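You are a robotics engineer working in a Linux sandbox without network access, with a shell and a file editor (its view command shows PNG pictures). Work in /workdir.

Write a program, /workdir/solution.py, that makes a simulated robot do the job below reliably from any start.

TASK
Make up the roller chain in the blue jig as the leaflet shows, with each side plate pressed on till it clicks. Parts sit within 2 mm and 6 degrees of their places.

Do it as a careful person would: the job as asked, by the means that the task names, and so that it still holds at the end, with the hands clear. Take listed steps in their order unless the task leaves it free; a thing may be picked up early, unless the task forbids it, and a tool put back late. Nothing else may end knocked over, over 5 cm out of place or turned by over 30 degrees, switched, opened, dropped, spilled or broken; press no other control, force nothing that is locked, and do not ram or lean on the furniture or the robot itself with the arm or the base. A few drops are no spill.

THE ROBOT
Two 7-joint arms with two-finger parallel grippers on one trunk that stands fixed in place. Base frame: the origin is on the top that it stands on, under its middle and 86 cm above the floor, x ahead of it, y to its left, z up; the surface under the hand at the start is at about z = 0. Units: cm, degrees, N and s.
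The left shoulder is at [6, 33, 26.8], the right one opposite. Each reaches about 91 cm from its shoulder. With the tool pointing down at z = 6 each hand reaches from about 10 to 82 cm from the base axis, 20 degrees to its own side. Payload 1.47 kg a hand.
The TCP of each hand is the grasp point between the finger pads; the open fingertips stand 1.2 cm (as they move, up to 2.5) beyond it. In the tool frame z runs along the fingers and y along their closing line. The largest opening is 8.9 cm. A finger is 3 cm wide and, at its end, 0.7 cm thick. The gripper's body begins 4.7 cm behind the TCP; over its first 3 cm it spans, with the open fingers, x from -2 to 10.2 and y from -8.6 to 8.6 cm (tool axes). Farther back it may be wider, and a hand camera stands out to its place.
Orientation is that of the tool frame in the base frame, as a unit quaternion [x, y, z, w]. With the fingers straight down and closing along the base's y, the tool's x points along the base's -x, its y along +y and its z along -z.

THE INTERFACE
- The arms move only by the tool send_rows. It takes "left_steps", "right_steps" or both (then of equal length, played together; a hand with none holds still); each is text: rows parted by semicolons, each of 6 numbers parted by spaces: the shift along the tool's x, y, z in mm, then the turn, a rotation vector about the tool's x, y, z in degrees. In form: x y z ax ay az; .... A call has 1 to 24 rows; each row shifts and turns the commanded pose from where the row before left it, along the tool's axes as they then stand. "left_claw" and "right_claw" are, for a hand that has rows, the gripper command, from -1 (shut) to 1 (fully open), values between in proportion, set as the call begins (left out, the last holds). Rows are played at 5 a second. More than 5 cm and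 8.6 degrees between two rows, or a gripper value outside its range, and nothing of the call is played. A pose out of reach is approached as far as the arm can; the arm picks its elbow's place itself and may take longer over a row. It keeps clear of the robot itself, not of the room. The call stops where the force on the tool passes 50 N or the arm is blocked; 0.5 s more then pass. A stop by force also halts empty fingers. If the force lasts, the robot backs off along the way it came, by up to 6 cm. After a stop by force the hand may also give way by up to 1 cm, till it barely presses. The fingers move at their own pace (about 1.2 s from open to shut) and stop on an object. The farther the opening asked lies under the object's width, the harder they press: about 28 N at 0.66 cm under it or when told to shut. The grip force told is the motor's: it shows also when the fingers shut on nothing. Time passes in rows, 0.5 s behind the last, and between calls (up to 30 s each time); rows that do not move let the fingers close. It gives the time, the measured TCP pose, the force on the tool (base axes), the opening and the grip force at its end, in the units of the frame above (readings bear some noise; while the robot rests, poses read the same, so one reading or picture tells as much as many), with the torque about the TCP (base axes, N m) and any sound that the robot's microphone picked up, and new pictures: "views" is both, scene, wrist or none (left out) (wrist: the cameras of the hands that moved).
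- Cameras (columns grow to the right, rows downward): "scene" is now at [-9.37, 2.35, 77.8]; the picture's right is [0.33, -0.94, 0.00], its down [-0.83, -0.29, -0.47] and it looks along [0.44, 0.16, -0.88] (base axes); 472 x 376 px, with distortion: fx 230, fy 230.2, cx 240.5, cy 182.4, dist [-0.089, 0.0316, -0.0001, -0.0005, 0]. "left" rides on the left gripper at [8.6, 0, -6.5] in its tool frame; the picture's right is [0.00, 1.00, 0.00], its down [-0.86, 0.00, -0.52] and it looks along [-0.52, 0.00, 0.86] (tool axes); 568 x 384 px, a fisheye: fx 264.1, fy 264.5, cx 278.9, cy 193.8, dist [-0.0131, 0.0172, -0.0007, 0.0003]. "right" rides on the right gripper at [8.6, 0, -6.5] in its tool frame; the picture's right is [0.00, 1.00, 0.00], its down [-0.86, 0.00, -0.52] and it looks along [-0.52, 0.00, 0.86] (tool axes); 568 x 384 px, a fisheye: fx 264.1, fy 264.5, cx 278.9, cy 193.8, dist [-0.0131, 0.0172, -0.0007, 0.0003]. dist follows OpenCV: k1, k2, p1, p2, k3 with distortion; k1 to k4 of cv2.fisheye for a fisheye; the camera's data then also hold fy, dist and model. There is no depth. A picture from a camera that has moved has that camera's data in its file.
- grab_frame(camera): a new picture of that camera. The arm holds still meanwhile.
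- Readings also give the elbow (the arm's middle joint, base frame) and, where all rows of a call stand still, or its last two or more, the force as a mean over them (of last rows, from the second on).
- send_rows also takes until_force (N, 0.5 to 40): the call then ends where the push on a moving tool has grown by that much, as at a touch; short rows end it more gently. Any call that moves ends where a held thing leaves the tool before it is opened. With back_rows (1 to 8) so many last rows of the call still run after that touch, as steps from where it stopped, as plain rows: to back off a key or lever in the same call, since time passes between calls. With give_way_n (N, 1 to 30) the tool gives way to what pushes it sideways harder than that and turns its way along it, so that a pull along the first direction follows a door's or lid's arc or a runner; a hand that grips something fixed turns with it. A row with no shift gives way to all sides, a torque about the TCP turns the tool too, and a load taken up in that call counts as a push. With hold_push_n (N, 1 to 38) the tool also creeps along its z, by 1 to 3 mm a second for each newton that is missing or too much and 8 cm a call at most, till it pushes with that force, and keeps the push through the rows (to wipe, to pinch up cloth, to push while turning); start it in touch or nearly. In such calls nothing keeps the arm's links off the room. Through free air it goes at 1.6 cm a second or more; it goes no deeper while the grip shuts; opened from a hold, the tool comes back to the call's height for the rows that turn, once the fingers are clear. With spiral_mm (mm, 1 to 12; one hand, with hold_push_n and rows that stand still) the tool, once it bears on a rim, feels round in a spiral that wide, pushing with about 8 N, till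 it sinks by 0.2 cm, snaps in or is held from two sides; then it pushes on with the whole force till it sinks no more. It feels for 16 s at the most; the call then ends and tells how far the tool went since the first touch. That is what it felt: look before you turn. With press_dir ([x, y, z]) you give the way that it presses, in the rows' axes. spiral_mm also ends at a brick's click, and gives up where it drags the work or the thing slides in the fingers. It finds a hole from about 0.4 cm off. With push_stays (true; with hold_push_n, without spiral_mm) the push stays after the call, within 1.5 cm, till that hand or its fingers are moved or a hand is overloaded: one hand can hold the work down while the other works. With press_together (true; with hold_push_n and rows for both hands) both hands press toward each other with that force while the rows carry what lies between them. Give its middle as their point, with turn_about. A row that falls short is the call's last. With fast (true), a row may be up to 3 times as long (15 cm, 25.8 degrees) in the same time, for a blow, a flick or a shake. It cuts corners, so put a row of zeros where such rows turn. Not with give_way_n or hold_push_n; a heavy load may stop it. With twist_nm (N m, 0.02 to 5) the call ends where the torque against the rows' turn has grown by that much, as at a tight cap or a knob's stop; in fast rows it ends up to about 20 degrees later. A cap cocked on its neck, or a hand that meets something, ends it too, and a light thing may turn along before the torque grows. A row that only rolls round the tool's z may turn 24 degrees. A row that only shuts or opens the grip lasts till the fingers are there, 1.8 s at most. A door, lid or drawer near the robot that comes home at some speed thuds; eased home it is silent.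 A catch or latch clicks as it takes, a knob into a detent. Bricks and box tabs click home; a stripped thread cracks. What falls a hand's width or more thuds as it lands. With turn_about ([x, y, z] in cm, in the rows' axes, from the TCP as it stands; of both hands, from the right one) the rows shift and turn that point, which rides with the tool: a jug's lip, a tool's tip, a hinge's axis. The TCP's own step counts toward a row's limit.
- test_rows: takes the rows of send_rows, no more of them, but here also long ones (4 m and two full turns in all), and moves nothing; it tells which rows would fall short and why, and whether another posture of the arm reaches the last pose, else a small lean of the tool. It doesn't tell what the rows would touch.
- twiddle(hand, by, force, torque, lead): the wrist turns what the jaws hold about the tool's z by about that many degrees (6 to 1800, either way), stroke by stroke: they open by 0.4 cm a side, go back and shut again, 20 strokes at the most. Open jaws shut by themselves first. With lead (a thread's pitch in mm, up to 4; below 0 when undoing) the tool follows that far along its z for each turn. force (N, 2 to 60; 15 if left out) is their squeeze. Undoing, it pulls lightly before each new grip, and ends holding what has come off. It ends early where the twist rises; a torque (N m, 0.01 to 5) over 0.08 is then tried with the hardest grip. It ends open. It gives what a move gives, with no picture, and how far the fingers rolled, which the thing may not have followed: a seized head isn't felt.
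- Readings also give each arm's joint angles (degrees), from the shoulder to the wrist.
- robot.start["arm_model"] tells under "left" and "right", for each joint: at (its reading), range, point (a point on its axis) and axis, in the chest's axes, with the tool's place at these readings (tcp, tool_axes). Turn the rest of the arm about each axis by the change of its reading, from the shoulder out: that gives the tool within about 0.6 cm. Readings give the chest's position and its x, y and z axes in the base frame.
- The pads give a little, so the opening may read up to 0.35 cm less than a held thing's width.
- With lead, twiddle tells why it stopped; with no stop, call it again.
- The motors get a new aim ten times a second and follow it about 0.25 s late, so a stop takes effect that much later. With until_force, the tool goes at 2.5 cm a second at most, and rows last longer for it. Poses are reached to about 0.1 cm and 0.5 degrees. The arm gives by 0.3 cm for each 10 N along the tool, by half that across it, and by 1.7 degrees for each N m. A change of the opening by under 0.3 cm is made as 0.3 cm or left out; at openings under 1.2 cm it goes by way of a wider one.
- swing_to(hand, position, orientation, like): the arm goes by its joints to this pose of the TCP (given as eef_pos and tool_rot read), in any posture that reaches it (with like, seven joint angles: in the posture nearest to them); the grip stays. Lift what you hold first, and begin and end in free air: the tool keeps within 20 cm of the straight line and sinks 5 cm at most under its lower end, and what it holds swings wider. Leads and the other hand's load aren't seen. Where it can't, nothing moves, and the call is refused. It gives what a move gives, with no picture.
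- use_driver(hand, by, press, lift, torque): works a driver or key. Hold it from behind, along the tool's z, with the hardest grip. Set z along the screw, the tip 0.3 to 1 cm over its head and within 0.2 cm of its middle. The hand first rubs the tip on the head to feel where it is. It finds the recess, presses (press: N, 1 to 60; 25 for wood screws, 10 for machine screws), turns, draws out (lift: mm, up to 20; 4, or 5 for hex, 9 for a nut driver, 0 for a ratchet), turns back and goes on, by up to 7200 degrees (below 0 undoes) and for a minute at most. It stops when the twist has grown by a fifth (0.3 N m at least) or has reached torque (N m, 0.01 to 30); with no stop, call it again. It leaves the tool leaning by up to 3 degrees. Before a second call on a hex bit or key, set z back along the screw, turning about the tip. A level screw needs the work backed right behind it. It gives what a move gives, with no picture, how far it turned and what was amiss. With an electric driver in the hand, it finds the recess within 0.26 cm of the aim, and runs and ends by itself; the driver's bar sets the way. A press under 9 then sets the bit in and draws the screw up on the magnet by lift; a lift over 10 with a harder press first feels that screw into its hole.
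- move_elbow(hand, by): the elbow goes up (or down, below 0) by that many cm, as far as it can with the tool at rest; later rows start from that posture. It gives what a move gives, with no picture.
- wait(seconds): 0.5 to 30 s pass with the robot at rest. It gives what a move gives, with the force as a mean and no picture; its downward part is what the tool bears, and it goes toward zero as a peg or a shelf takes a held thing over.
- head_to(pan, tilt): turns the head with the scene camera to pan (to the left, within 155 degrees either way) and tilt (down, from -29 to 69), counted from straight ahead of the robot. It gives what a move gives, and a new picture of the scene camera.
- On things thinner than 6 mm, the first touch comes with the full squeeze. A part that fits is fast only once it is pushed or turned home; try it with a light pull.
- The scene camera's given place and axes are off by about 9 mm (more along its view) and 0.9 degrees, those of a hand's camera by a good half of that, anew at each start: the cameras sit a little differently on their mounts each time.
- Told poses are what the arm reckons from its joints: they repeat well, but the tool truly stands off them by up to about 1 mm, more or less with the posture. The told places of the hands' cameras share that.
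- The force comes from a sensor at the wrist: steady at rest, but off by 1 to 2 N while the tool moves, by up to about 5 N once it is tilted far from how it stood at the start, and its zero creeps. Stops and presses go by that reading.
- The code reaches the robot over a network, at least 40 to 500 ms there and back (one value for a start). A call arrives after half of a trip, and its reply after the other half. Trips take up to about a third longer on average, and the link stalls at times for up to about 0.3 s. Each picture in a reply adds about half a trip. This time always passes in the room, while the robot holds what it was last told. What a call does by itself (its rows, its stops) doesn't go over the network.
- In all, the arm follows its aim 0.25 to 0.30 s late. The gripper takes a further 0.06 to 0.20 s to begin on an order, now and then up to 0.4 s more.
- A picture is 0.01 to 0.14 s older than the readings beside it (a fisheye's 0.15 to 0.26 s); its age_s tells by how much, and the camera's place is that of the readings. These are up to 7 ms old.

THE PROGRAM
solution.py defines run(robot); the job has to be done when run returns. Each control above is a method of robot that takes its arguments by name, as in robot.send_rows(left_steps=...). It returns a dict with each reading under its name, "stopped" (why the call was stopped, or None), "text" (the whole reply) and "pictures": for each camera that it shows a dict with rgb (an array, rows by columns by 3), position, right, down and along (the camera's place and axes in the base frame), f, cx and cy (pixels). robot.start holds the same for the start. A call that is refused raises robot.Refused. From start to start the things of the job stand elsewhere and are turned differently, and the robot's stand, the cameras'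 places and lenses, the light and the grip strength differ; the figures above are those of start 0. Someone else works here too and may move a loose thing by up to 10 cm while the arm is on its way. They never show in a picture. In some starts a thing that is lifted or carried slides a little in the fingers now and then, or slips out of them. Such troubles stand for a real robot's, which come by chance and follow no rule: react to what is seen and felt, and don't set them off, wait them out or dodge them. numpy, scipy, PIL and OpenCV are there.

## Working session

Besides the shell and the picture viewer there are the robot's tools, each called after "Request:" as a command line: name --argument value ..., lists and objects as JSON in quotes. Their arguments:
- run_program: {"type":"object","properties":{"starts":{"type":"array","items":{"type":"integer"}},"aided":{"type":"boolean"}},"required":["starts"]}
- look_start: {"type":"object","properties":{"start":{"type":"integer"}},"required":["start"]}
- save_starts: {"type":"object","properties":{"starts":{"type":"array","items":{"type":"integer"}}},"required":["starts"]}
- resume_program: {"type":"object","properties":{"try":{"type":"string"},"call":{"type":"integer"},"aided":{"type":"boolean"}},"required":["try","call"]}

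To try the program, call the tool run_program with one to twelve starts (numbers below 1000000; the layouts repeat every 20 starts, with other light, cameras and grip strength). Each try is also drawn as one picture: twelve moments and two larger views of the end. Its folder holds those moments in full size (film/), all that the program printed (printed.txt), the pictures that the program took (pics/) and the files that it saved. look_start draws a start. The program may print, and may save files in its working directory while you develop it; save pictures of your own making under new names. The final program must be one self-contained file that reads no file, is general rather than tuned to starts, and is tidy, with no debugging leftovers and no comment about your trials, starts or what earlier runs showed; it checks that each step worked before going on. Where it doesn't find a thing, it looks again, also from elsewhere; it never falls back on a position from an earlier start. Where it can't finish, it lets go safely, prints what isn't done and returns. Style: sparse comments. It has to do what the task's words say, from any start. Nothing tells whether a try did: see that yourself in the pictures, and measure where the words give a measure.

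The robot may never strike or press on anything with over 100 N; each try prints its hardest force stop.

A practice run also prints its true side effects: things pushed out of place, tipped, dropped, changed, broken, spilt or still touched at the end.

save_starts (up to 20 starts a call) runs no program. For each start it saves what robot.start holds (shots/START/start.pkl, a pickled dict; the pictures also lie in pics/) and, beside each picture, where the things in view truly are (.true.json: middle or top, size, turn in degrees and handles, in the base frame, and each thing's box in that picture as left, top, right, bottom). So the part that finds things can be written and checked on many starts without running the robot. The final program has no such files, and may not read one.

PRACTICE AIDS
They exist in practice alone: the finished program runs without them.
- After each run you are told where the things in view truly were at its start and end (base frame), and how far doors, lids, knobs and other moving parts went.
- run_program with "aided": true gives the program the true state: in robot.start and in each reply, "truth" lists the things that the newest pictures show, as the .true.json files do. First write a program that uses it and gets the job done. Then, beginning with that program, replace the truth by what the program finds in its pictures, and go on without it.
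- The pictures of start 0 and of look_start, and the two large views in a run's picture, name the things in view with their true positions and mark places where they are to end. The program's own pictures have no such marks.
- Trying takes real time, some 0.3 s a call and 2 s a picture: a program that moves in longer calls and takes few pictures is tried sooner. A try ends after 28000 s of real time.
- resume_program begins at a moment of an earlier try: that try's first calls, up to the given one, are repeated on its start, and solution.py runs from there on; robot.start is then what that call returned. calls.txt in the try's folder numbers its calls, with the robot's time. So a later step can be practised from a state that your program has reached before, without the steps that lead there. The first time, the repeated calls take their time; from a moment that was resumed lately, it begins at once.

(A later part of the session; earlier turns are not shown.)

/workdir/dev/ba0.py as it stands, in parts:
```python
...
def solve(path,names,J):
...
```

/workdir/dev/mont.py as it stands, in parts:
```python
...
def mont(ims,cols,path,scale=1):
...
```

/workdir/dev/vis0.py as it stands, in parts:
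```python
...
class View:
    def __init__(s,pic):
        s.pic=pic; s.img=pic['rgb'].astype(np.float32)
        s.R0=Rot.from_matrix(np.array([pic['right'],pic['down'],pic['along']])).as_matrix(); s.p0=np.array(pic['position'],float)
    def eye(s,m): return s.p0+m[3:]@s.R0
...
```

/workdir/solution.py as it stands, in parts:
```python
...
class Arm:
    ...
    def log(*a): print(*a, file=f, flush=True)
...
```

View /workdir/pics/m.png

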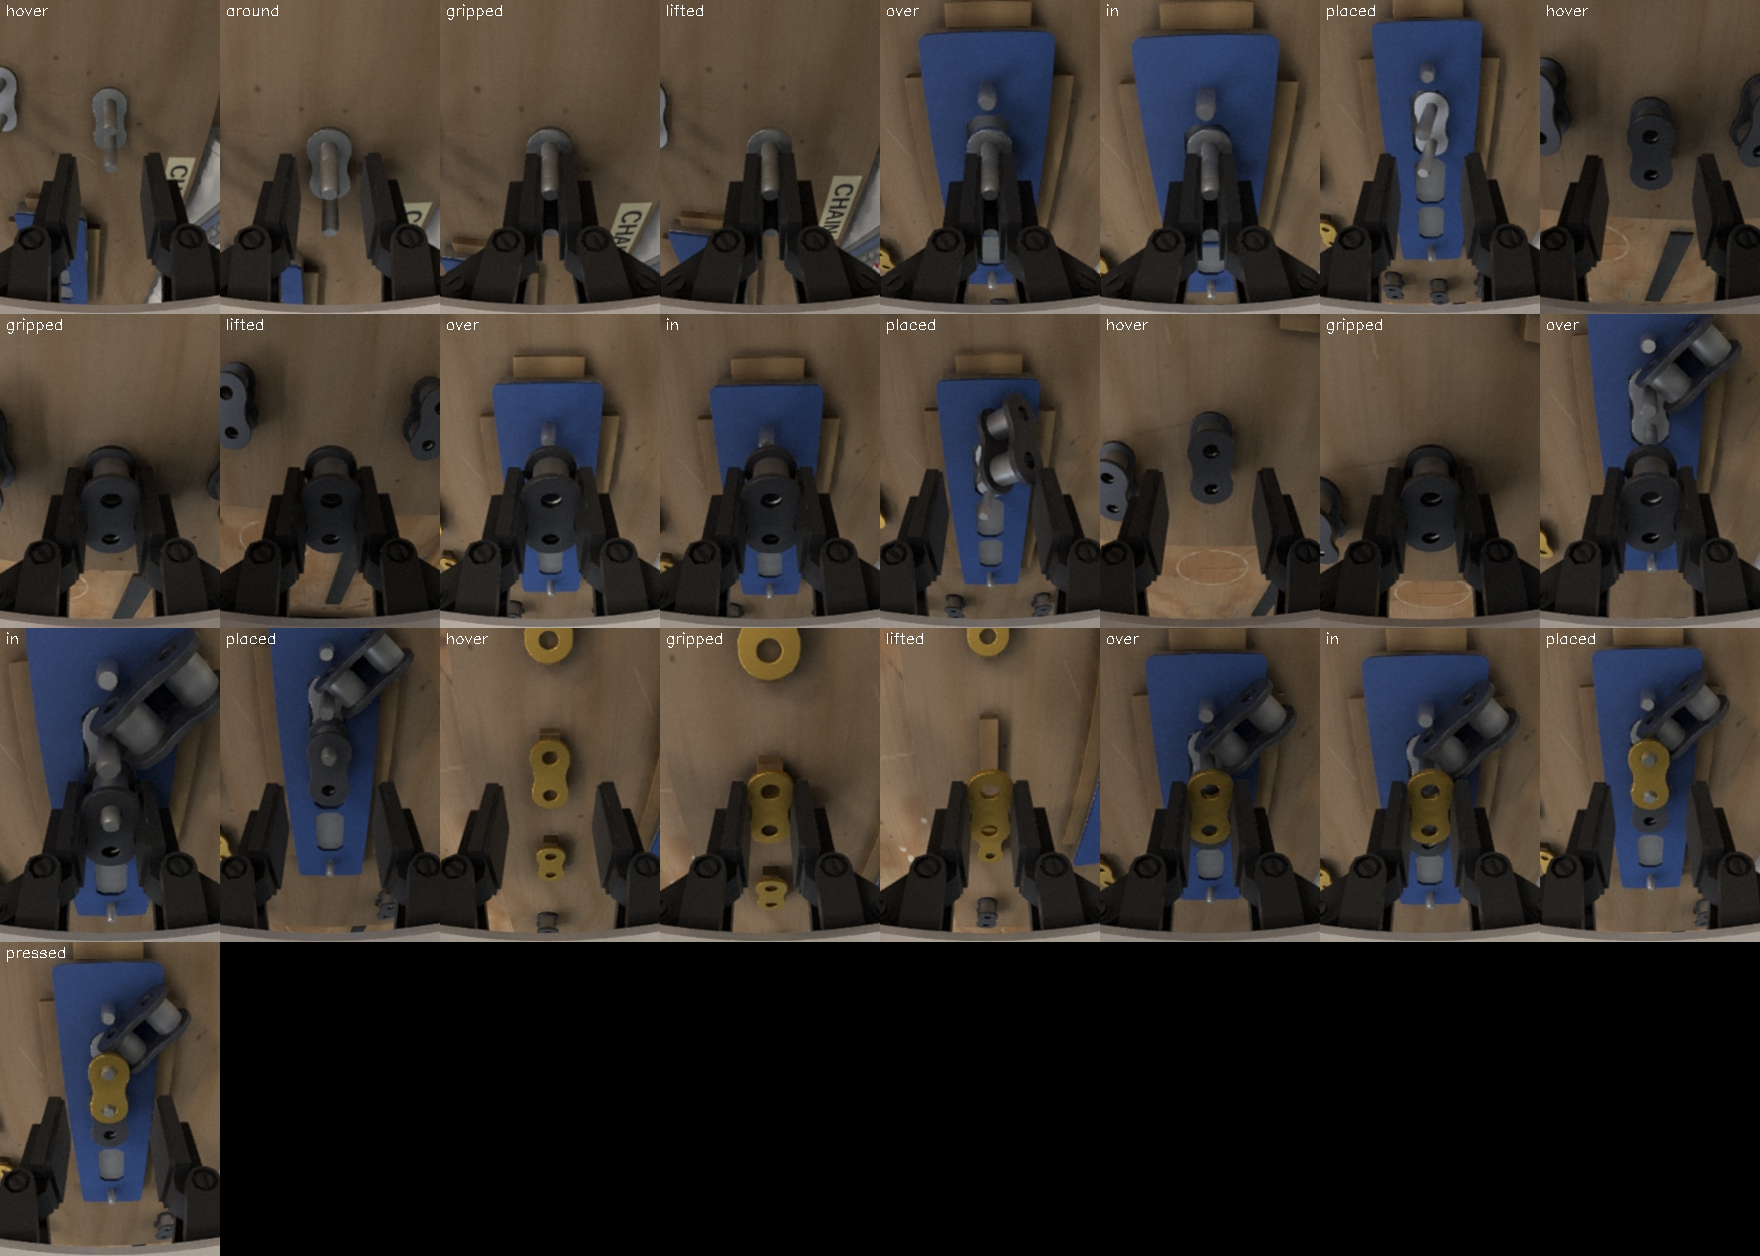

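```bash
cd /workdir; cat > dev/p1_vision.py <<'E'
"""Make up the roller chain in the blue jig: pin links, roller links, then side plates.

Lengths are in cm. A pose is a 4 x 4 matrix. A part's x runs along its length, its z along its
pins or holes, and its origin is the middle of its underside.
"""
import cv2
import numpy as np
from scipy.ndimage import map_coordinates
from scipy.spatial.transform import Rotation as Rot

inv = np.linalg.inv
norm = np.linalg.norm

PITCH = 2.54
THICK = 0.32
PIN_LENGTH = 3.25
ROLLER_HEIGHT = 2.23
JIG_HEIGHT = 1.5
POST_HEIGHT = 1.6
STAND_HEIGHT = 0.8
UP = np.array([0.0, 0.0, 1.0])


# ---------------------------------------------------------------- poses

def pose(p=(0, 0, 0), rotation=None):
    T = np.eye(4)
    T[:3, 3] = p
    if rotation is not None:
        T[:3, :3] = rotation.as_matrix()
    return T


def shift(x=0.0, y=0.0, z=0.0):
    return pose((x, y, z))


def turn(axis, degrees):
    return pose(rotation=Rot.from_euler(axis, degrees, degrees=True))


def from_vector(v):
    return pose(v[:3], Rot.from_rotvec(v[3:], degrees=True))


def to_vector(T):
    return np.r_[T[:3, 3], Rot.from_matrix(T[:3, :3]).as_rotvec(degrees=True)]


def apply(T, points):
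    return points @ T[:3, :3].T + T[:3, 3]


def heading(T):
    return np.degrees(np.arctan2(T[1, 0], T[0, 0]))


def level(p, yaw):
    return pose(p) @ turn('z', yaw)


def wrap(angle, period=360.0):
    return (angle + period / 2) % period - period / 2


def unit(v):
    return v / (norm(v, axis=-1, keepdims=True) + 1e-12)


def fingertip(opening):
    """How far the fingertips stand beyond the TCP."""
    return 2.52 - 0.0277 * (opening - 2.0) ** 2


# ---------------------------------------------------------------- shapes

def circle(x, radius, count):
    a = (np.arange(count) + 0.5) * 2 * np.pi / count
    out = np.stack([np.cos(a), np.sin(a), 0 * a], 1)
    return out * radius + [x, 0, 0], out


def polygon(corners, spacing):
    """Points and outward normals along the sides of an anticlockwise polygon."""
    corners = np.c_[corners, np.zeros(len(corners))]
    points, normals = [], []
    for a, b in zip(corners, np.roll(corners, -1, 0)):
        count = max(2, int(norm(b - a) / spacing))
        points += [a + (b - a) * t for t in (np.arange(count) + 1) / (count + 1)]
        normals += [np.cross(unit(b - a), UP)] * count
    return np.array(points), np.array(normals)


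def rims(points, normals, z0, z1, eye):
    """The edges of an upright wall that may show, with their tangents."""
    near, far = (z1, z0) if eye[2] > (z0 + z1) / 2 else (z0, z1)
    sight = eye - points - near * UP
    facing = (sight * normals).sum(1)
    width = (z1 - z0) * facing / (sight ** 2).sum(1)
    crease = (facing <= 0) | (width > 0.011)
    tangents = np.cross(UP, normals)
    return (np.r_[points[crease] + near * UP, points[facing > 0] + far * UP],
            np.r_[tangents[crease], tangents[facing > 0]])


class Plate:
    """A figure-of-eight link plate."""

    def __init__(self, radius, waist, z0, holes):
        self.radius, self.waist, self.z0, self.z1 = radius, waist, z0, z0 + THICK
        self.arc = (PITCH ** 2 / 4 + waist ** 2 - radius ** 2) / (2 * (radius - waist))
        self.join = PITCH / 2 * self.arc / (radius + self.arc)
        lobe, out = circle(PITCH / 2, radius, 32)
        keep = lobe[:, 0] > self.join
        x = np.linspace(-0.8, 0.8, 7)
        y = np.sqrt(self.arc ** 2 - x ** 2)
        side = np.stack([x, waist + self.arc - y, 0 * x], 1)
        half = np.r_[lobe[keep], side], np.r_[out[keep], np.stack([-x, y, 0 * x], 1) / self.arc]
        self.outline = [np.r_[h, -h] for h in half]
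        self.holes = [circle(x, 0.42, 16) for x in (-PITCH / 2, PITCH / 2) if holes]
        flat = [lobe, -lobe, np.r_[side[3:4], -side[3:4]] + [[[-1, 0, 0]], [[1, 0, 0]]]]
        self.hulls = [np.r_[f.reshape(-1, 3) + self.z0 * UP, f.reshape(-1, 3) + self.z1 * UP] for f in flat]

    def inside(self, P):
        x, y, z = abs(P[..., 0]), abs(P[..., 1]), P[..., 2]
        lobe = np.hypot(x - PITCH / 2, y) < self.radius
        middle = (x < self.join) & (y < self.waist + x * x / (2 * self.arc))
        return (lobe | middle) & (z > self.z0 + 0.02) & (z < self.z1 - 0.02)

    def edges(self, eye):
        found = [rims(*self.outline, self.z0, self.z1, eye)]
        face = self.z1 if eye[2] > self.z0 else self.z0
        found += [(p + face * UP, np.cross(UP, n)) for p, n in self.holes if abs(unit(eye)[2]) > 0.3]
        return found


class Rod:
    """A pin, post or roller; tip is the radius of its chamfered end's face."""

    def __init__(self, x, radius, z0, z1, tip=None):
        self.x, self.radius, self.z0, self.z1, self.tip = x, radius, z0, z1, tip
        ring = circle(x, radius, 16)[0]
        self.hulls = [np.r_[ring + z0 * UP, ring + z1 * UP]]

    def inside(self, P):
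        return ((np.hypot(P[..., 0] - self.x, P[..., 1]) < self.radius - 0.03)
                & (P[..., 2] > self.z0) & (P[..., 2] < self.z1 - 0.06))

    def edges(self, eye):
        sight = (eye - [self.x, 0, 0]) * [1, 1, 0]
        found = []
        if norm(sight) > 0.15 * abs(eye[2]):
            across = np.cross(UP, unit(sight)) * self.radius
            axis = np.arange(self.z0 + 0.2, self.z1 - 0.15, 0.25)[:, None] * UP + [self.x, 0, 0]
            found += [(axis + s * across, np.tile(UP, (len(axis), 1))) for s in (-1, 1)]
        if self.tip:
            points, normals = circle(self.x, self.tip, 16)
            shown = (normals @ sight < 0) | (eye[2] > self.z1 + 0.3 * norm(sight))
            found.append((points[shown] + self.z1 * UP, np.cross(UP, normals[shown])))
        return found


class JigPlate:
    """The jig's blue top with its three pockets; the origin is the middle of its top face."""

    hulls = []

    def __init__(self):
        a, b, c = 2.355, 1.09, 0.52
        pocket = np.array([(c - a, -b), (a - c, -b), (a, c - b), (a, b - c),
                           (a - c, b), (c - a, b), (-a, b - c), (-a, c - b)])
        self.walls = [polygon([(-11.5, -3), (11.5, -3), (11.5, 3), (-11.5, 3)], 0.6)]
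        for x in (-2 * PITCH, 0, 2 * PITCH):
            points, normals = polygon(pocket + [x, 0], 0.3)
            self.walls.append((points, -normals))

    def inside(self, P):
        x, y, z = abs(P[..., 0]), abs(P[..., 1]), P[..., 2]
        pocket = (x < 7.5) & (y < 1.15) & (z > -THICK - 0.02)
        return (x < 11.4) & (y < 2.9) & (z < -0.02) & (z > -JIG_HEIGHT) & ~pocket

    def edges(self, eye):
        return [rims(points, normals, -THICK, 0, eye) for points, normals in self.walls]


class Shape:
    def __init__(self, name, colour, width, height, solids):
        self.name, self.colour, self.width, self.height, self.solids = name, colour, width, height, solids
        self.middle = UP * height / 2
        self.hulls = [h for s in solids for h in s.hulls]

    def inside(self, P):
        return np.any([s.inside(P) for s in self.solids], 0)

    def edges(self, eye):
        found = [e for s in self.solids for e in s.edges(eye)]
        return np.concatenate([e[0] for e in found]), np.concatenate([e[1] for e in found])


ENDS = (-PITCH / 2, PITCH / 2)
PIN_LINK = Shape('pin link', 'grey', 0.8, PIN_LENGTH,
                 [Plate(1.04, 0.86, 0, False)] + [Rod(x, 0.397, THICK, PIN_LENGTH, 0.32) for x in ENDS])
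ROLLER_LINK = Shape('roller link', 'grey', 2.4, ROLLER_HEIGHT,
                    [Plate(1.2, 0.99, z, True) for z in (0, ROLLER_HEIGHT - THICK)]
                    + [Rod(x, 0.794, THICK, ROLLER_HEIGHT - THICK) for x in ENDS])
SIDE_PLATE = Shape('side plate', 'brass', 2.05, THICK, [Plate(1.04, 0.86, 0, True)])
JIG = Shape('jig', 'blue', 6, 0, [JigPlate()] + [Rod(7 * x, 0.397, 0, POST_HEIGHT, 0.32) for x in ENDS])


# ---------------------------------------------------------------- pictures

def camera_pose(picture):
    axes = np.array([picture['right'], picture['down'], picture['along']]).T
    return pose(picture['position'], Rot.from_matrix(axes))


class View:
    """One picture. The mount is the camera's true pose relative to its told one."""

    def __init__(self, picture, mount=None, tool=None, opening=None):
        self.picture, self.tool, self.opening = picture, tool, opening
        self.told = camera_pose(picture)
        self.mount = np.eye(4) if mount is None else mount
        self.rgb = picture['rgb'].astype(np.float32)
        self.K = np.array([[picture['f'], 0, picture['cx']], [0, picture['fy'], picture['cy']], [0, 0, 1.0]])
        self.dist = np.array(picture['dist'], float)
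        soft = cv2.GaussianBlur(self.rgb, (0, 0), 0.6)
        red, green, blue = np.moveaxis(soft, 2, 0)
        self.channels = [(red + green + blue) / 3, (blue - red) * 0.7, (green - (red + blue) / 2) * 0.7]
        self.blueness = np.log((blue + 8) / (red + 8))
        grain = abs(self.channels[0] - cv2.blur(self.channels[0], (3, 3)))
        self.noise = 1.0 + 4 * float(np.median(grain[60:-60, 100:-100]))

    @property
    def camera(self):
        return self.told @ self.mount

    def project(self, points, camera=None):
        q = apply(inv(self.camera if camera is None else camera), points)
        r = np.hypot(q[..., 0], q[..., 1]) + 1e-9
        angle = np.arctan2(r, q[..., 2])
        scale = angle * np.polyval(np.r_[self.dist[3::-1], 1], angle ** 2) / r
        return q[..., :2] * scale[..., None] * self.K[[0, 1], [0, 1]] + self.K[:2, 2]

    def on_plane(self, pixels, z):
        """Where the pixels' rays meet the level plane at z."""
        pixels = np.asarray(pixels, float).reshape(-1, 1, 2)
        undistort = cv2.fisheye.undistortPoints if self.picture['model'] == 'fisheye' else cv2.undistortPoints
        rays = np.c_[undistort(pixels, self.K, self.dist)[:, 0], np.ones(len(pixels))] @ self.camera[:3, :3].T
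        eye = self.camera[:3, 3]
        return eye + rays * ((z - eye[2]) / np.minimum(rays[:, 2], -1e-3))[:, None]

    def finger_boxes(self):
        gap, tip = self.opening / 2, fingertip(self.opening)
        boxes = [((-1.55, gap + 0.06, tip - 4.5), (1.55, gap + 0.85, tip + 0.05)),
                 ((-1.4, gap + 0.5, tip - 4.5), (1.4, gap + 1.65, tip - 1.3)),
                 ((-1.9, gap + 0.06, -6.0), (1.9, gap + 3.0, tip - 3.6)),
                 ((-1.9, gap + 2.0, -6.0), (1.9, gap + 5.5, tip - 4.6))]
        return [np.sort(np.array(b) * [1, s, 1], 0) for b in boxes for s in (-1, 1)]

    def in_frame(self, pixels):
        rows, columns = self.rgb.shape[:2]
        u, v = pixels[..., 0], pixels[..., 1]
        return ((u > 4) & (u < columns - 5) & (v > 4) & (v < rows - 25)
                & (norm(pixels - self.K[:2, 2], axis=-1) < 0.485 * columns))

    def sees(self, points, things=()):
        """Which points are in the frame and hidden neither by the fingers nor by the things."""
        eye = self.camera[:3, 3]
        seen = self.in_frame(self.project(points))
        origin = apply(inv(self.tool), eye)
        rays = apply(inv(self.tool), points) - origin + 1e-9
        for low, high in self.finger_boxes():
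            a, b = (low - origin) / rays, (high - origin) / rays
            enter, leave = np.minimum(a, b).max(1), np.maximum(a, b).min(1)
            seen &= ~((enter < leave) & (enter < 1))
        path = points[:, None] + unit(eye - points)[:, None] * np.arange(0.12, 6, 0.2)[:, None]
        for shape, T in things:
            seen &= ~shape.inside(apply(inv(T), path)).any(1)
        return seen

    def contour(self, shape, T, others=()):
        """The shape's visible edge points in its own frame, their pixels and their normals there."""
        points, tangents = shape.edges(apply(inv(T), self.camera[:3, 3]))
        seen = self.sees(apply(T, points), [(shape, T), *others])
        points, tangents = points[seen], tangents[seen]
        pixels = self.project(apply(T, points))
        along = unit(self.project(apply(T, points + 0.01 * tangents)) - pixels)
        return points, pixels, along[:, ::-1] * [1, -1]

    def find_edges(self, pixels, normals, reach):
        """Distance along each normal to the likeliest edge, and that edge's clearness from 0 to 1."""
        steps = np.arange(-reach - 1.25, reach + 1.26, 0.25)
        line = pixels[:, None] + steps[:, None] * normals[:, None]
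        grid = line[..., None, :] + np.array([-1.3, 0, 1.3])[:, None] * (normals[:, ::-1] * [1, -1])[:, None, None]
        slope = 0
        for channel in self.channels:
            profile = map_coordinates(channel, [grid[..., 1], grid[..., 0]], order=1, mode='nearest').mean(2)
            slope = slope + (profile[:, 6:] - profile[:, :-6]) ** 2
        slope, steps = np.sqrt(slope), steps[5:-5]
        before, here, after = slope[:, :-4], slope[:, 2:-2], slope[:, 4:]
        peak = (here >= slope[:, 1:-3]) & (here >= slope[:, 3:-1])
        best = (peak * np.sqrt(here) * np.exp(-(steps / reach) ** 2)).argmax(1)
        i = np.arange(len(best)), best
        fine = 0.25 * (after[i] - before[i]) / np.maximum(2 * here[i] - before[i] - after[i], 1e-3)
        clear = peak[i] * np.clip((here[i] / self.noise - 0.7) / 1.8, 0, 1)
        return steps[best] + np.clip(fine, -0.2, 0.2), clear

    def agreement(self, shape, T, others=()):
        """The share of the shape's visible edges that the picture shows where they should be."""
        points, pixels, normals = self.contour(shape, T, others)
        if len(points) < 20:
            return 0.0
        offset, clear = self.find_edges(pixels, normals, 2.0)
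        return float(np.mean(clear * np.exp(-(offset / 1.1) ** 4)))

    def silhouette(self, hulls):
        mask = np.zeros(self.rgb.shape[:2], np.uint8)
        for hull in hulls:
            corners = np.round(self.project(hull) * 8).astype(np.int32)
            cv2.fillConvexPoly(mask, cv2.convexHull(corners), 1, shift=3)
        return mask

    def covers(self, shape, T):
        return self.silhouette([apply(T, h) for h in shape.hulls])


def fit(views, shape, start, slack, others=(), reaches=(5, 3, 2, 1.5, 1.5), calibrate=False):
    """Move the shape till its edges lie on the pictures' edges.

    Slack says how far start may be off, along and about the shape's own axes. With calibrate the
    views' common camera mount is fitted too.
    """
    slack = np.r_[slack, [1.0] * 3 + [1.5] * 3 if calibrate else []]
    free = np.flatnonzero(slack)
    x, mount = np.zeros(12), views[0].mount

    def placed(x):
        return start @ pose(shape.middle) @ from_vector(x[:6]) @ pose(-shape.middle)

    def misses(x):
        T, fitted = placed(x), mount @ from_vector(x[6:])
        return np.concatenate([((v.project(apply(T, points), v.told @ fitted) - goal) * normals).sum(1)
                               for v, points, goal, normals, _ in marks])

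    for reach in reaches:
        marks = []
        for view in views:
            points, pixels, normals = view.contour(shape, placed(x), others)
            if len(points):
                offset, clear = view.find_edges(pixels, normals, reach)
                marks.append((view, points, pixels + normals * offset[:, None], normals, clear))
        if not marks:
            break
        clear = np.concatenate([m[4] for m in marks])
        miss = misses(x)
        slopes = np.stack([(misses(x + 0.01 * np.eye(12)[k]) - miss) / 0.01 for k in free], 1)
        step, stiffness = np.zeros(len(free)), slack[free] ** -2.0
        for _ in range(5):
            weighted = slopes.T * clear / (1 + ((miss + slopes @ step) / (0.3 * reach)) ** 2)
            step = -np.linalg.solve(weighted @ slopes + np.diag(stiffness), weighted @ miss + stiffness * x[free])
        x[free] += step
        if calibrate:
            for view in views:
                view.mount = mount @ from_vector(x[6:])
    return placed(x)
E
cat > dev/t2.py <<'E'
import sys,pickle,time; sys.path.insert(0,'dev')
exec(open('dev/p1_vision.py').read()); from mont import mont
np.set_printoptions(precision=3,suppress=True,linewidth=200)
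def load(path):
    o=pickle.load(open(path,'rb'))
    return [(x[0],View(x[1],None,pose(x[2],Rot.from_quat(x[3])),x[4] if len(x)>4 else 8.9)) for x in o]
def draw(v,things,box=None,s=2):
    im=cv2.resize(np.clip((v.rgb/255)**0.7*255,0,255).astype(np.uint8),None,fx=s,fy=s,interpolation=cv2.INTER_CUBIC)
    for k,(sh,T) in enumerate(things):
        p,px,n=v.contour(sh,T,things[:k]+things[k+1:])
        if len(p)==0: continue
        o,c=v.find_edges(px,n,2)
        for q,oo,cc in zip(px,o,c): cv2.circle(im,tuple(np.round((q+.5)*s-.5).astype(int)),1,(0,255,0) if abs(oo)<.8 and cc>.5 else (255,0,0),-1)
    if box: im=im[box[1]*s:box[3]*s,box[0]*s:box[2]*s]
    return im
if __name__=='__main__':
    V=[v for n,v in load('runs/003_start8/out.pkl') if n[0]=='j']
    t=time.time(); J=fit(V,JIG,level([31.3,26,4.6],90),[2,2,1,0,0,3],reaches=(12,12,8,5,3,2,1.5,1.5),calibrate=True); print(time.time()-t)
    print(to_vector(J),to_vector(V[0].mount))
    for v in V:
        T=fit([v],JIG,J,[.2,.2,.2,.3,.3,.3],reaches=(2,1.5,1.5)); print(round(v.agreement(JIG,J),2),round(v.agreement(JIG,T),2),v.noise,to_vector(inv(J)@T))
    A=load('runs/004_start4/out.pkl')
    V=[A[i][1] for i in (9,10,11,15,17)]
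    J=fit(V,JIG,level([36.3,21,4.76],90),[.02,.02,.02,0,0,.1],reaches=(12,12,8,5,3,2,1.5,1.5),calibrate=True); M=V[0].mount; print(to_vector(J),to_vector(M))
    for n,v in A: v.mount=M
    ims=[]
    for i,sh,p,y in [(5,PIN_LINK,[40.8,41,3.26],94),(6,PIN_LINK,[40.8,41,3.26],94),(7,PIN_LINK,[40.8,41,3.26],94),(12,ROLLER_LINK,[37.3,-1,3.26],95),(13,ROLLER_LINK,[37.3,-1,3.26],95),(23,SIDE_PLATE,[25.8,21,4.06],90),(24,SIDE_PLATE,[25.8,21,4.06],90)]:
        v=A[i][1]
        T=fit([v],sh,level(p,y),[.5,.5,0,0,0,5]); T2=fit([v],sh,T,[.5,.5,.5,0,5,5],reaches=(2,1.5,1.5))
        print(A[i][0],sh.name,to_vector(T),round(v.agreement(sh,T),2),to_vector(inv(T)@T2))
        ims.append(draw(v,[(sh,T)],(215,140,345,325),3))
    ims.append(cv2.resize(draw(A[9][1],[(JIG,J)],(150,14,410,384),3),None,fx=.5,fy=.5,interpolation=cv2.INTER_AREA))
    mont(ims,4,'pics/m.png')
E
python3 dev/t2.py
```

```text
0.4973735809326172
[31.286 25.991  4.741  0.     0.    89.984] [-0.262 -0.043 -0.819  0.066  0.101 -0.361]
0.97 0.97 3.3779296875 [ 0.    -0.008 -0.05   0.007  0.014  0.018]
0.93 0.93 3.0236358642578125 [ 0.006  0.002  0.002  0.103 -0.02   0.008]
0.94 0.94 3.178009033203125 [-0.001  0.004  0.003  0.05  -0.015  0.04 ]
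0.98 0.99 3.0711212158203125 [-0.012  0.006  0.014  0.092  0.035  0.024]
0.94 0.95 3.10076904296875 [ 0.007  0.    -0.001 -0.027  0.106  0.024]
0.98 0.98 3.026123046875 [-0.003  0.003 -0.031 -0.058  0.117  0.042]
0.92 0.94 2.99578857421875 [-0.016 -0.008  0.    -0.025  0.158  0.034]
0.97 0.97 3.483734130859375 [ 0.002  0.003  0.011 -0.092  0.051  0.027]
0.95 0.96 3.1392669677734375 [ 0.005 -0.006 -0.028 -0.006 -0.077 -0.075]
[36.3   20.999  4.76   0.     0.    90.098] [ 0.075  0.198 -0.449 -0.176 -0.195  0.771]
hover pin link [40.859 41.086  3.26   0.     0.    93.595] 0.76 [ 0.044  0.001  0.052 -0.    -0.23   0.009]
around pin link [40.876 41.04   3.26   0.     0.    93.726] 0.84 [ 0.045 -0.     0.04  -0.    -0.614 -0.035]
gripped pin link [40.923 41.039  3.26   0.     0.    94.439] 0.78 [ 0.037  0.003  0.018 -0.    -0.743  0.167]
hover roller link [37.369 -0.966  3.26   0.     0.    95.108] 0.9 [-0.036  0.002 -0.057  0.    -0.077 -0.022]
gripped roller link [37.282 -0.964  3.26   0.     0.    94.287] 0.81 [-0.087  0.004 -0.083 -0.     0.25  -0.169]
hover side plate [25.861 21.096  4.06   0.     0.    90.125] 0.83 [-0.039 -0.005 -0.042  0.    -0.228 -0.286]
gripped side plate [25.825 21.069  4.06   0.     0.    88.795] 0.82 [-0.211 -0.01  -0.221  0.     1.204 -0.382]
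```

View /workdir/pics/m.png

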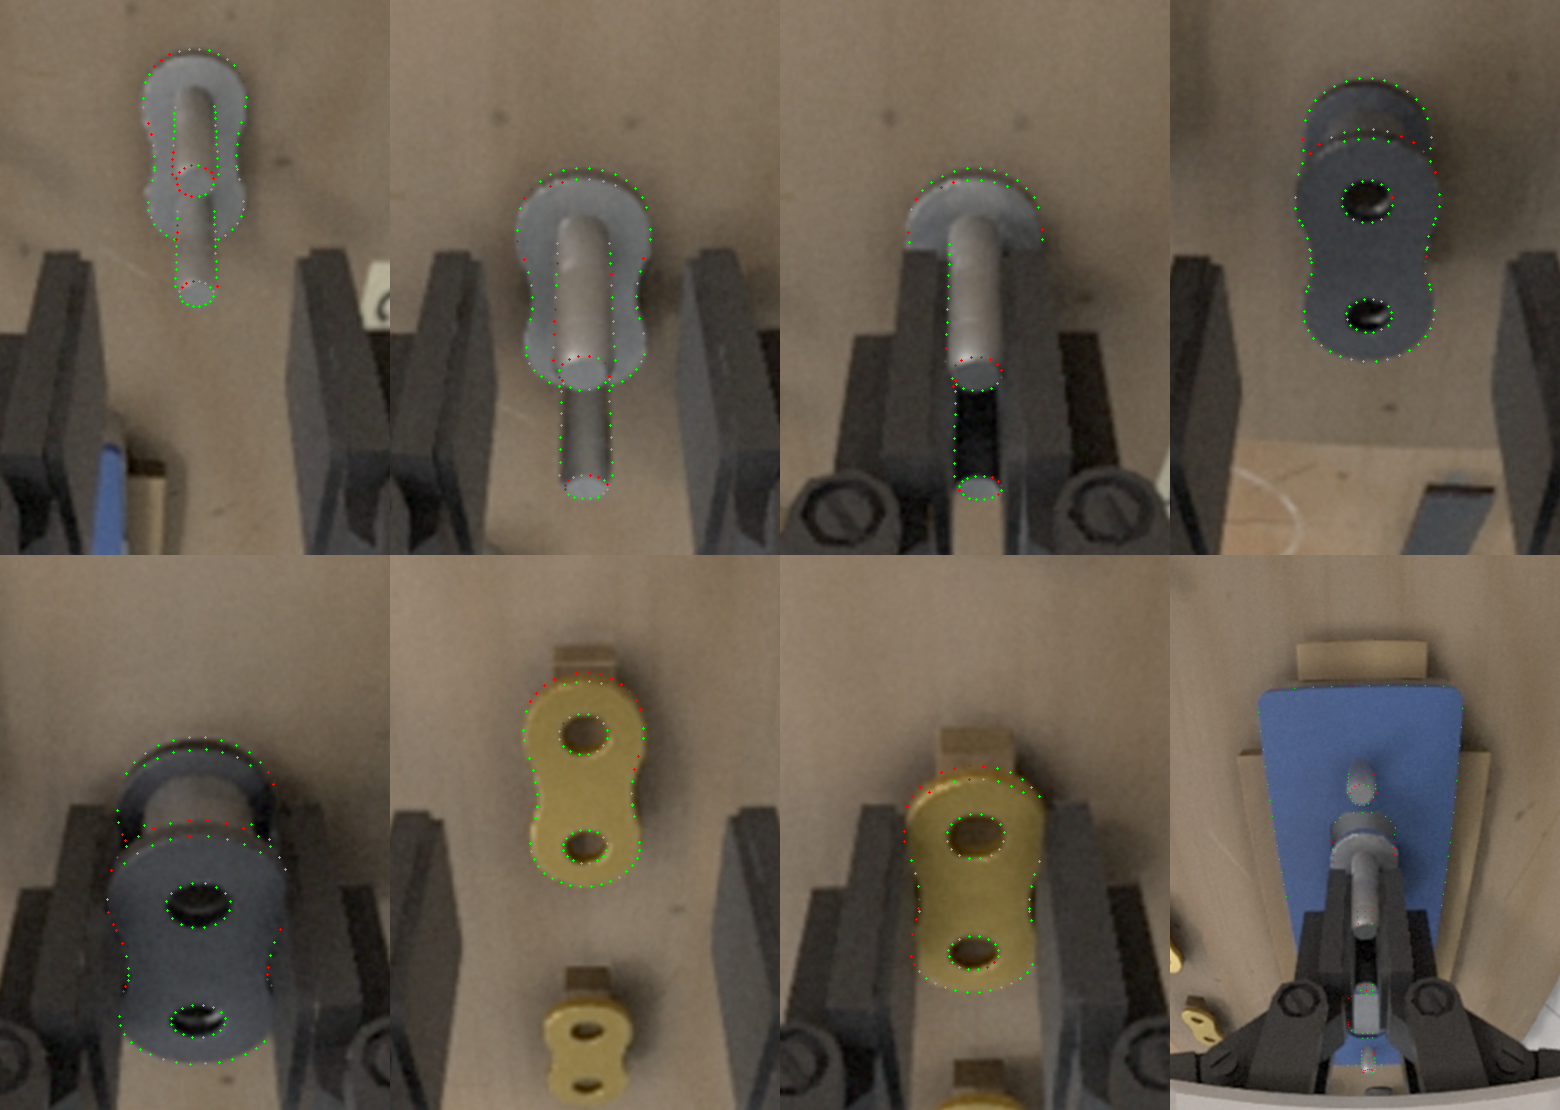

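```bash
cd /workdir; cat > dev/p2_find.py <<'E'


# ---------------------------------------------------------------- finding things

def find_jig(view, z):
    """Rough poses of the jig-sized blue patches in the picture, were they at height z."""
    blue = cv2.blur(view.blueness, (3, 3)) - np.median(view.blueness).clip(-0.2, 0.1) > 0.6
    blue = cv2.morphologyEx(blue.astype(np.uint8), cv2.MORPH_OPEN, np.ones((2, 2), np.uint8))
    count, labels = cv2.connectedComponents(blue)
    found = []
    for k in range(1, count):
        pixels = np.argwhere(labels == k)[:, ::-1]
        if len(pixels) < 200:
            continue
        points = view.on_plane(pixels, z)[:, :2].astype(np.float32)
        middle, (length, width), yaw = cv2.minAreaRect(points)
        if length < width:
            length, width, yaw = width, length, yaw + 90
        misfit = abs(np.log(length / 23.3)) + 0.5 * abs(np.log(max(width, 0.1) / 6.4))
        if misfit < 0.35:
            found.append((misfit, level([*middle, z], 90 + wrap(yaw - 90, 180))))
    return sorted(found, key=lambda f: f[0])


class Part:
    def __init__(self, shape, T, score=0.0):
        self.shape, self.T, self.score = shape, T, score

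    @property
    def middle(self):
        return apply(self.T, self.shape.middle)

    @property
    def tilt(self):
        return np.degrees(np.arccos(np.clip(self.T[2, 2], -1, 1)))


def resting_poses(shape):
    """How the shape can lie on a level top, with its middle over the origin, and its turns."""
    if shape is SIDE_PLATE:
        return [(shift(z=STAND_HEIGHT), 180), (np.eye(4), 180)]
    if shape is ROLLER_LINK:
        return [(np.eye(4), 180), (shift(0, ROLLER_HEIGHT / 2, 1.2) @ turn('x', 90), 180)]
    return [(np.eye(4), 180), (shift(0, 1.6, 1.08) @ turn('x', 103), 360)]


class Board:
    """The parts board, laid out from the jig that stands on it."""

    LOW, HIGH = np.array([-28.0, -13.0]), np.array([28.0, 17.0])

    def __init__(self, jig):
        self.jig = jig
        self.z = jig[2, 3] - JIG_HEIGHT

    def holds(self, points, margin=0.0):
        local = apply(inv(self.jig), points)[..., :2]
        return ((local > self.LOW - margin) & (local < self.HIGH + margin)).all(-1)

    def over_jig(self, points, margin=0.0):
        return (abs(apply(inv(self.jig), points)[..., :2]) < np.array([11.5, 3.0]) + margin).all(-1)

    def colour_masks(self, view):
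        """Pixels over the board that are greyer or yellower than its wood, and the jig's blue ones."""
        rows, columns = view.blueness.shape
        pixels = np.stack(np.meshgrid(np.arange(0, columns, 4), np.arange(0, rows, 4)), -1) + 1.5
        ground = view.on_plane(pixels, self.z + 1)
        shown = self.holds(ground, 1.5) & view.sees(ground) & (norm(ground - view.camera[:3, 3], axis=1) < 36)
        shown = cv2.resize(shown.reshape(pixels.shape[:2]).astype(np.uint8), (columns, rows),
                           interpolation=cv2.INTER_NEAREST) > 0
        if not shown.any():
            return dict(grey=shown, brass=shown, blue=shown)
        tint = cv2.GaussianBlur(view.blueness, (0, 0), 1.0)
        tint = tint - np.percentile(tint[shown], 40)
        return dict(grey=shown & (tint > 0.22) & (tint < 1.0), brass=shown & (tint < -0.3), blue=tint > 1.0)


def edge_field(view, blur):
    """Edge direction as a doubled angle, its length saturating with contrast."""
    slopes = [cv2.Sobel(c, cv2.CV_32F, 1, 0) + 1j * cv2.Sobel(c, cv2.CV_32F, 0, 1) for c in view.channels]
    field = sum(s * s for s in slopes)
    field = field / (abs(field) + (8 * view.noise) ** 2)
    return cv2.GaussianBlur(field.real, (0, 0), blur) + 1j * cv2.GaussianBlur(field.imag, (0, 0), blur)


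def settle(views, shape, T, slack=(0.5, 0.5, 0.0, 0.0, 0.0, 8.0), **more):
    """Like fit, but with the slack along and about level axes under the shape."""
    return fit(views, shape, T, slack, frame=level(apply(T, shape.middle), heading(T)), **more)


def explain(view, mask, patch, shapes, heights, others=()):
    """The part and pose that best account for one coloured patch of the picture."""
    pixels = np.argwhere(patch)[:, ::-1]
    middle = pixels.mean(0)
    scale = view.K[0, 0] / norm(view.on_plane(middle, heights[0])[0] - view.camera[:3, 3])
    field = edge_field(view, max(0.8, 0.07 * scale))
    stride = max(1, int(scale / 10))
    reach = np.arange(-int(1.8 * scale), int(1.8 * scale) + 1, stride)
    moves = np.stack(np.meshgrid(reach, reach), -1).reshape(-1, 2)
    limit = np.array(mask.shape[::-1]) - 1

    def sample(image, at):
        at = np.clip(np.round(at).astype(int)[None] + moves[:, None], 0, limit)
        return image[at[..., 1], at[..., 0]]

    best = None
    for shape, z in [(s, z) for s in shapes for z in heights]:
        for rest, turns in resting_poses(shape):
            height = z + apply(rest, shape.middle)[2]
            place = view.on_plane(middle, height)[0] * [1, 1, 0] + z * UP
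            guesses = []
            for yaw in range(0, turns, 10):
                T = level(place, yaw) @ rest
                _, outline, normals = view.contour(shape, T)
                if len(outline) < 30:
                    continue
                along = (normals[:, 0] - 1j * normals[:, 1]) ** 2
                body = np.argwhere(view.covers(shape, T))[:, ::-1]
                score = ((sample(field, outline[::2]) * along[::2]).real.mean(1)
                         + 0.3 * sample(mask, body[::len(body) // 40 + 1]).mean(1))
                guesses.append((score.max(), yaw, moves[score.argmax()]))
            for _, yaw, move in sorted(guesses, key=lambda g: -g[0])[:2]:
                T = level(view.on_plane(middle + move, height)[0] * [1, 1, 0] + z * UP, yaw) @ rest
                T = settle([view], shape, T, others=others, reaches=(4, 3, 2, 1.5))
                cover = view.covers(shape, T) > 0
                if (cover & patch).sum() < 0.3 * min(cover.sum(), patch.sum()):
                    continue
                score = view.agreement(shape, T, others) * min(1.0, 0.4 + 1.5 * mask[cover].mean())
                if best is None or score > best.score:
                    best = Part(shape, T, score)
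    return best


def find_parts(view, board, shapes, ignore=None, heights=None, others=()):
    """The parts of these shapes, all of one colour, that lie in view."""
    mask = board.colour_masks(view)[shapes[0].colour]
    if ignore is not None:
        mask &= ~ignore
    left, found = cv2.morphologyEx(mask.astype(np.uint8), cv2.MORPH_OPEN, np.ones((2, 2), np.uint8)), []
    for _ in range(14):
        count, labels, stats, middles = cv2.connectedComponentsWithStats(left)
        if count < 2:
            break
        distance = norm(view.on_plane(middles[1:], board.z + 1) - view.camera[:3, 3], axis=1)
        area = stats[1:, cv2.CC_STAT_AREA] * (distance / view.K[0, 0]) ** 2
        if area.max() < 1.2:
            break
        patch = labels == 1 + area.argmax()
        if area.max() > 16:
            pixels = np.argwhere(patch)
            far = norm(pixels - pixels[norm(pixels - pixels.mean(0), axis=1).argmax()], axis=1)
            patch[tuple(pixels[far > 4.5 * view.K[0, 0] / distance[area.argmax()]].T)] = False
        part = explain(view, mask, patch, shapes, heights or [board.z], others)
        if part is not None and part.score > 0.55:
            found.append(part)
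            left[cv2.dilate(view.covers(part.shape, part.T), np.ones((7, 7), np.uint8)) > 0] = 0
        else:
            left[patch] = 0
    return found


def jig_mask(view, jig):
    corners = np.array([[x, y, z] for x in (0, 1.5) for y in (-3.1, 3.1) for z in (-JIG_HEIGHT, 0)])
    blocks = [corners + [x, 0, 0] for x in np.linspace(-11.6, 10.1, 16)]
    chain = [(corners + [x, 0, JIG_HEIGHT]) * [1, 0.42, 2] for x in np.linspace(-10.2, 8.7, 14)]
    return view.silhouette([apply(jig, b) for b in blocks + chain]) > 0
E
python3 - <<'E'
s=open('/workdir/dev/p1_vision.py').read()
s=s.replace('''def fit(views, shape, start, slack, others=(), reaches=(5, 3, 2, 1.5, 1.5), calibrate=False):''','''def fit(views, shape, start, slack, others=(), reaches=(5, 3, 2, 1.5, 1.5), frame=None, calibrate=False):''')
s=s.replace('''    Slack says how far start may be off, along and about the shape's own axes. With calibrate the
    views' common camera mount is fitted too.''','''    Slack says how far start may be off, along and about the axes of frame (the shape's own if left
    out). With calibrate the views' common camera mount is fitted too.''')
s=s.replace('''    x, mount = np.zeros(12), views[0].mount
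''','''    x, mount = np.zeros(12), views[0].mount
    frame = start @ pose(shape.middle) if frame is None else frame
''')
s=s.replace("return start @ pose(shape.middle) @ from_vector(x[:6]) @ pose(-shape.middle)","return frame @ from_vector(x[:6]) @ inv(frame) @ start")
open('/workdir/dev/p1_vision.py','w').write(s)
E
cat > dev/t3.py <<'E'
import sys,json,glob; sys.path.insert(0,'dev')
from t2 import *
exec(open('dev/p2_find.py').read())
ims=[]
for s in range(20):
    d=pickle.load(open(f'shots/{s}/start.pkl','rb'))
    th=[t for c in ['scene','left','right'] for t in json.load(open(f'shots/{s}/pics/000_{c}.true.json'))['things']]
    sp=np.unique([t['centre'] for t in th if t['name']=='side plate'],axis=0).mean(0)+[10.5,0,.56]
    line=f'{s}:'
    for c in ['scene','left','right']:
        v=View(d['pictures'][c]) if c=='scene' else View(d['pictures'][c],None,pose(d[c+'_eef_pos'],Rot.from_quat(d[c+'_tool_rot'])),8.9)
        f=find_jig(v,4.0); line+=f' {c} '+' '.join(f'{m:.2f}{(T[:2,3]-sp[:2]).round(1)}' for m,T in f)
        if c!='scene' and s<6:
            J=fit([v],JIG,level(sp,90),[.02,.02,.02,0,0,.1],reaches=(12,8,5,3,2,1.5),calibrate=True); B=Board(J); t=time.time()
            P=find_parts(v,B,[PIN_LINK,ROLLER_LINK],jig_mask(v,J))+find_parts(v,B,[SIDE_PLATE],jig_mask(v,J))
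            line+=' ['+' '.join(f'{p.shape.name[0]}{p.score:.2f}'+('T' if p.tilt>10 else '') for p in P)+f' {time.time()-t:.1f}s]'
            im=draw(v,[(p.shape,p.T) for p in P],s=1); m=B.colour_masks(v); im[m['grey']]//=np.array([1,2,1],np.uint8); im[m['brass']]//=np.array([2,1,1],np.uint8)
            q=v.project(apply(J,np.array([[x,y,-1.5] for x in np.linspace(-28,28,57) for y in(-13,17)]+[[x,y,-1.5] for y in np.linspace(-13,17,31) for x in(-28,28)])))
            for a in q: cv2.circle(im,tuple(a.round().astype(int)),1,(0,0,255),-1)
            ims.append(im[:230])
    print(line)
mont(ims,3,'pics/m.png')
E
python3 dev/t3.py
```

```text
0: scene 0.15[ 1.7 -0.8] left 0.07[ 0.1 -0.4] [ 0.0s] right 0.04[0.1 0.5] [ 0.0s]
1: scene 0.17[-1.  -1.2] left 0.05[0.8 0.1] 0.27[ 29.7 102.3] [p0.58T p0.88 p0.76 s0.98 1.8s] right 0.06[ 0.1 -0.4] [r0.80 r0.80 2.8s]
2: scene 0.11[ 0.6 -0.1] left 0.05[-0.2  0.6] [ 0.0s] right 0.04[0.1 0.5] [r0.87 r0.92 r0.80 s0.99 1.3s]
3: scene 0.16[-0.7  0.1] left 0.04[0.3 0.3] 0.33[40.5 10.1] [p0.90 s0.99 0.6s] right 0.05[ 0.5 -0.5] [ 0.0s]
4: scene 0.17[0.4 0.4] left 0.08[0.5 0. ] [ 0.0s] right 0.05[-0.3  0.7] [r0.86 r0.94 r0.90 s0.98 1.2s]
5: scene 0.12[-0.5 -0.3] left 0.06[ 0.3 -0. ] [ 0.0s] right 0.04[-0.4  0.3] [r0.97 r0.92 r0.90 r0.95 s1.00 s1.00 1.8s]
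6: scene 0.17[2.2 1. ] left 0.03[ 0.5 -1.4] right 0.08[ 0.9 -0.7]
7: scene 0.16[ 0.8 -2. ] left 0.03[0.6 0.2] right 0.04[0.  0.2]
8: scene 0.13[1.  1.3] left 0.09[0.5 0.6] right 0.07[ 0.1 -0.1]
9: scene 0.15[ 1.7 -0.4] left 0.04[0.4 0.4] right 0.05[0.1 1.2]
10: scene 0.21[ 0.1 -2.6] left 0.06[-0.3  0.2] right 0.04[0.1 0.2]
11: scene 0.19[ 1.4 -0.3] left 0.04[0.9 0.1] right 0.04[-0.1 -0.1]
12: scene 0.15[0.2 1.4] left 0.07[0.4 0.5] right 0.04[0.2 0.2]
13: scene 0.15[-0.3  0.5] 0.34[ 17.4 103. ] left 0.04[27.5 97. ] 0.06[-0.1 -0.6] right 0.06[ 0.  -0.1]
14: scene 0.14[0.5 0.6] left 0.07[-0.1 -0. ] right 0.08[1.1 0.2]
15: scene 0.14[3.  0.8] left 0.03[ 0.1 -1.3] right 0.09[1.3 0.1]
16: scene 0.14[ 0.1 -0.2] left 0.04[ 1.  -0.6] right 0.05[-0.1 -0.2]
17: scene 0.15[ 0.5 -0.2] left 0.04[ 0.1 -1.1] right 0.03[0.6 0. ]
18: scene 0.13[1.7 1.3] left 0.08[0.3 0.1] right 0.05[0.  0.8]
19: scene 0.11[2.  0.5] left 0.03[0.6 0.1] right 0.03[1.  0.2]
```

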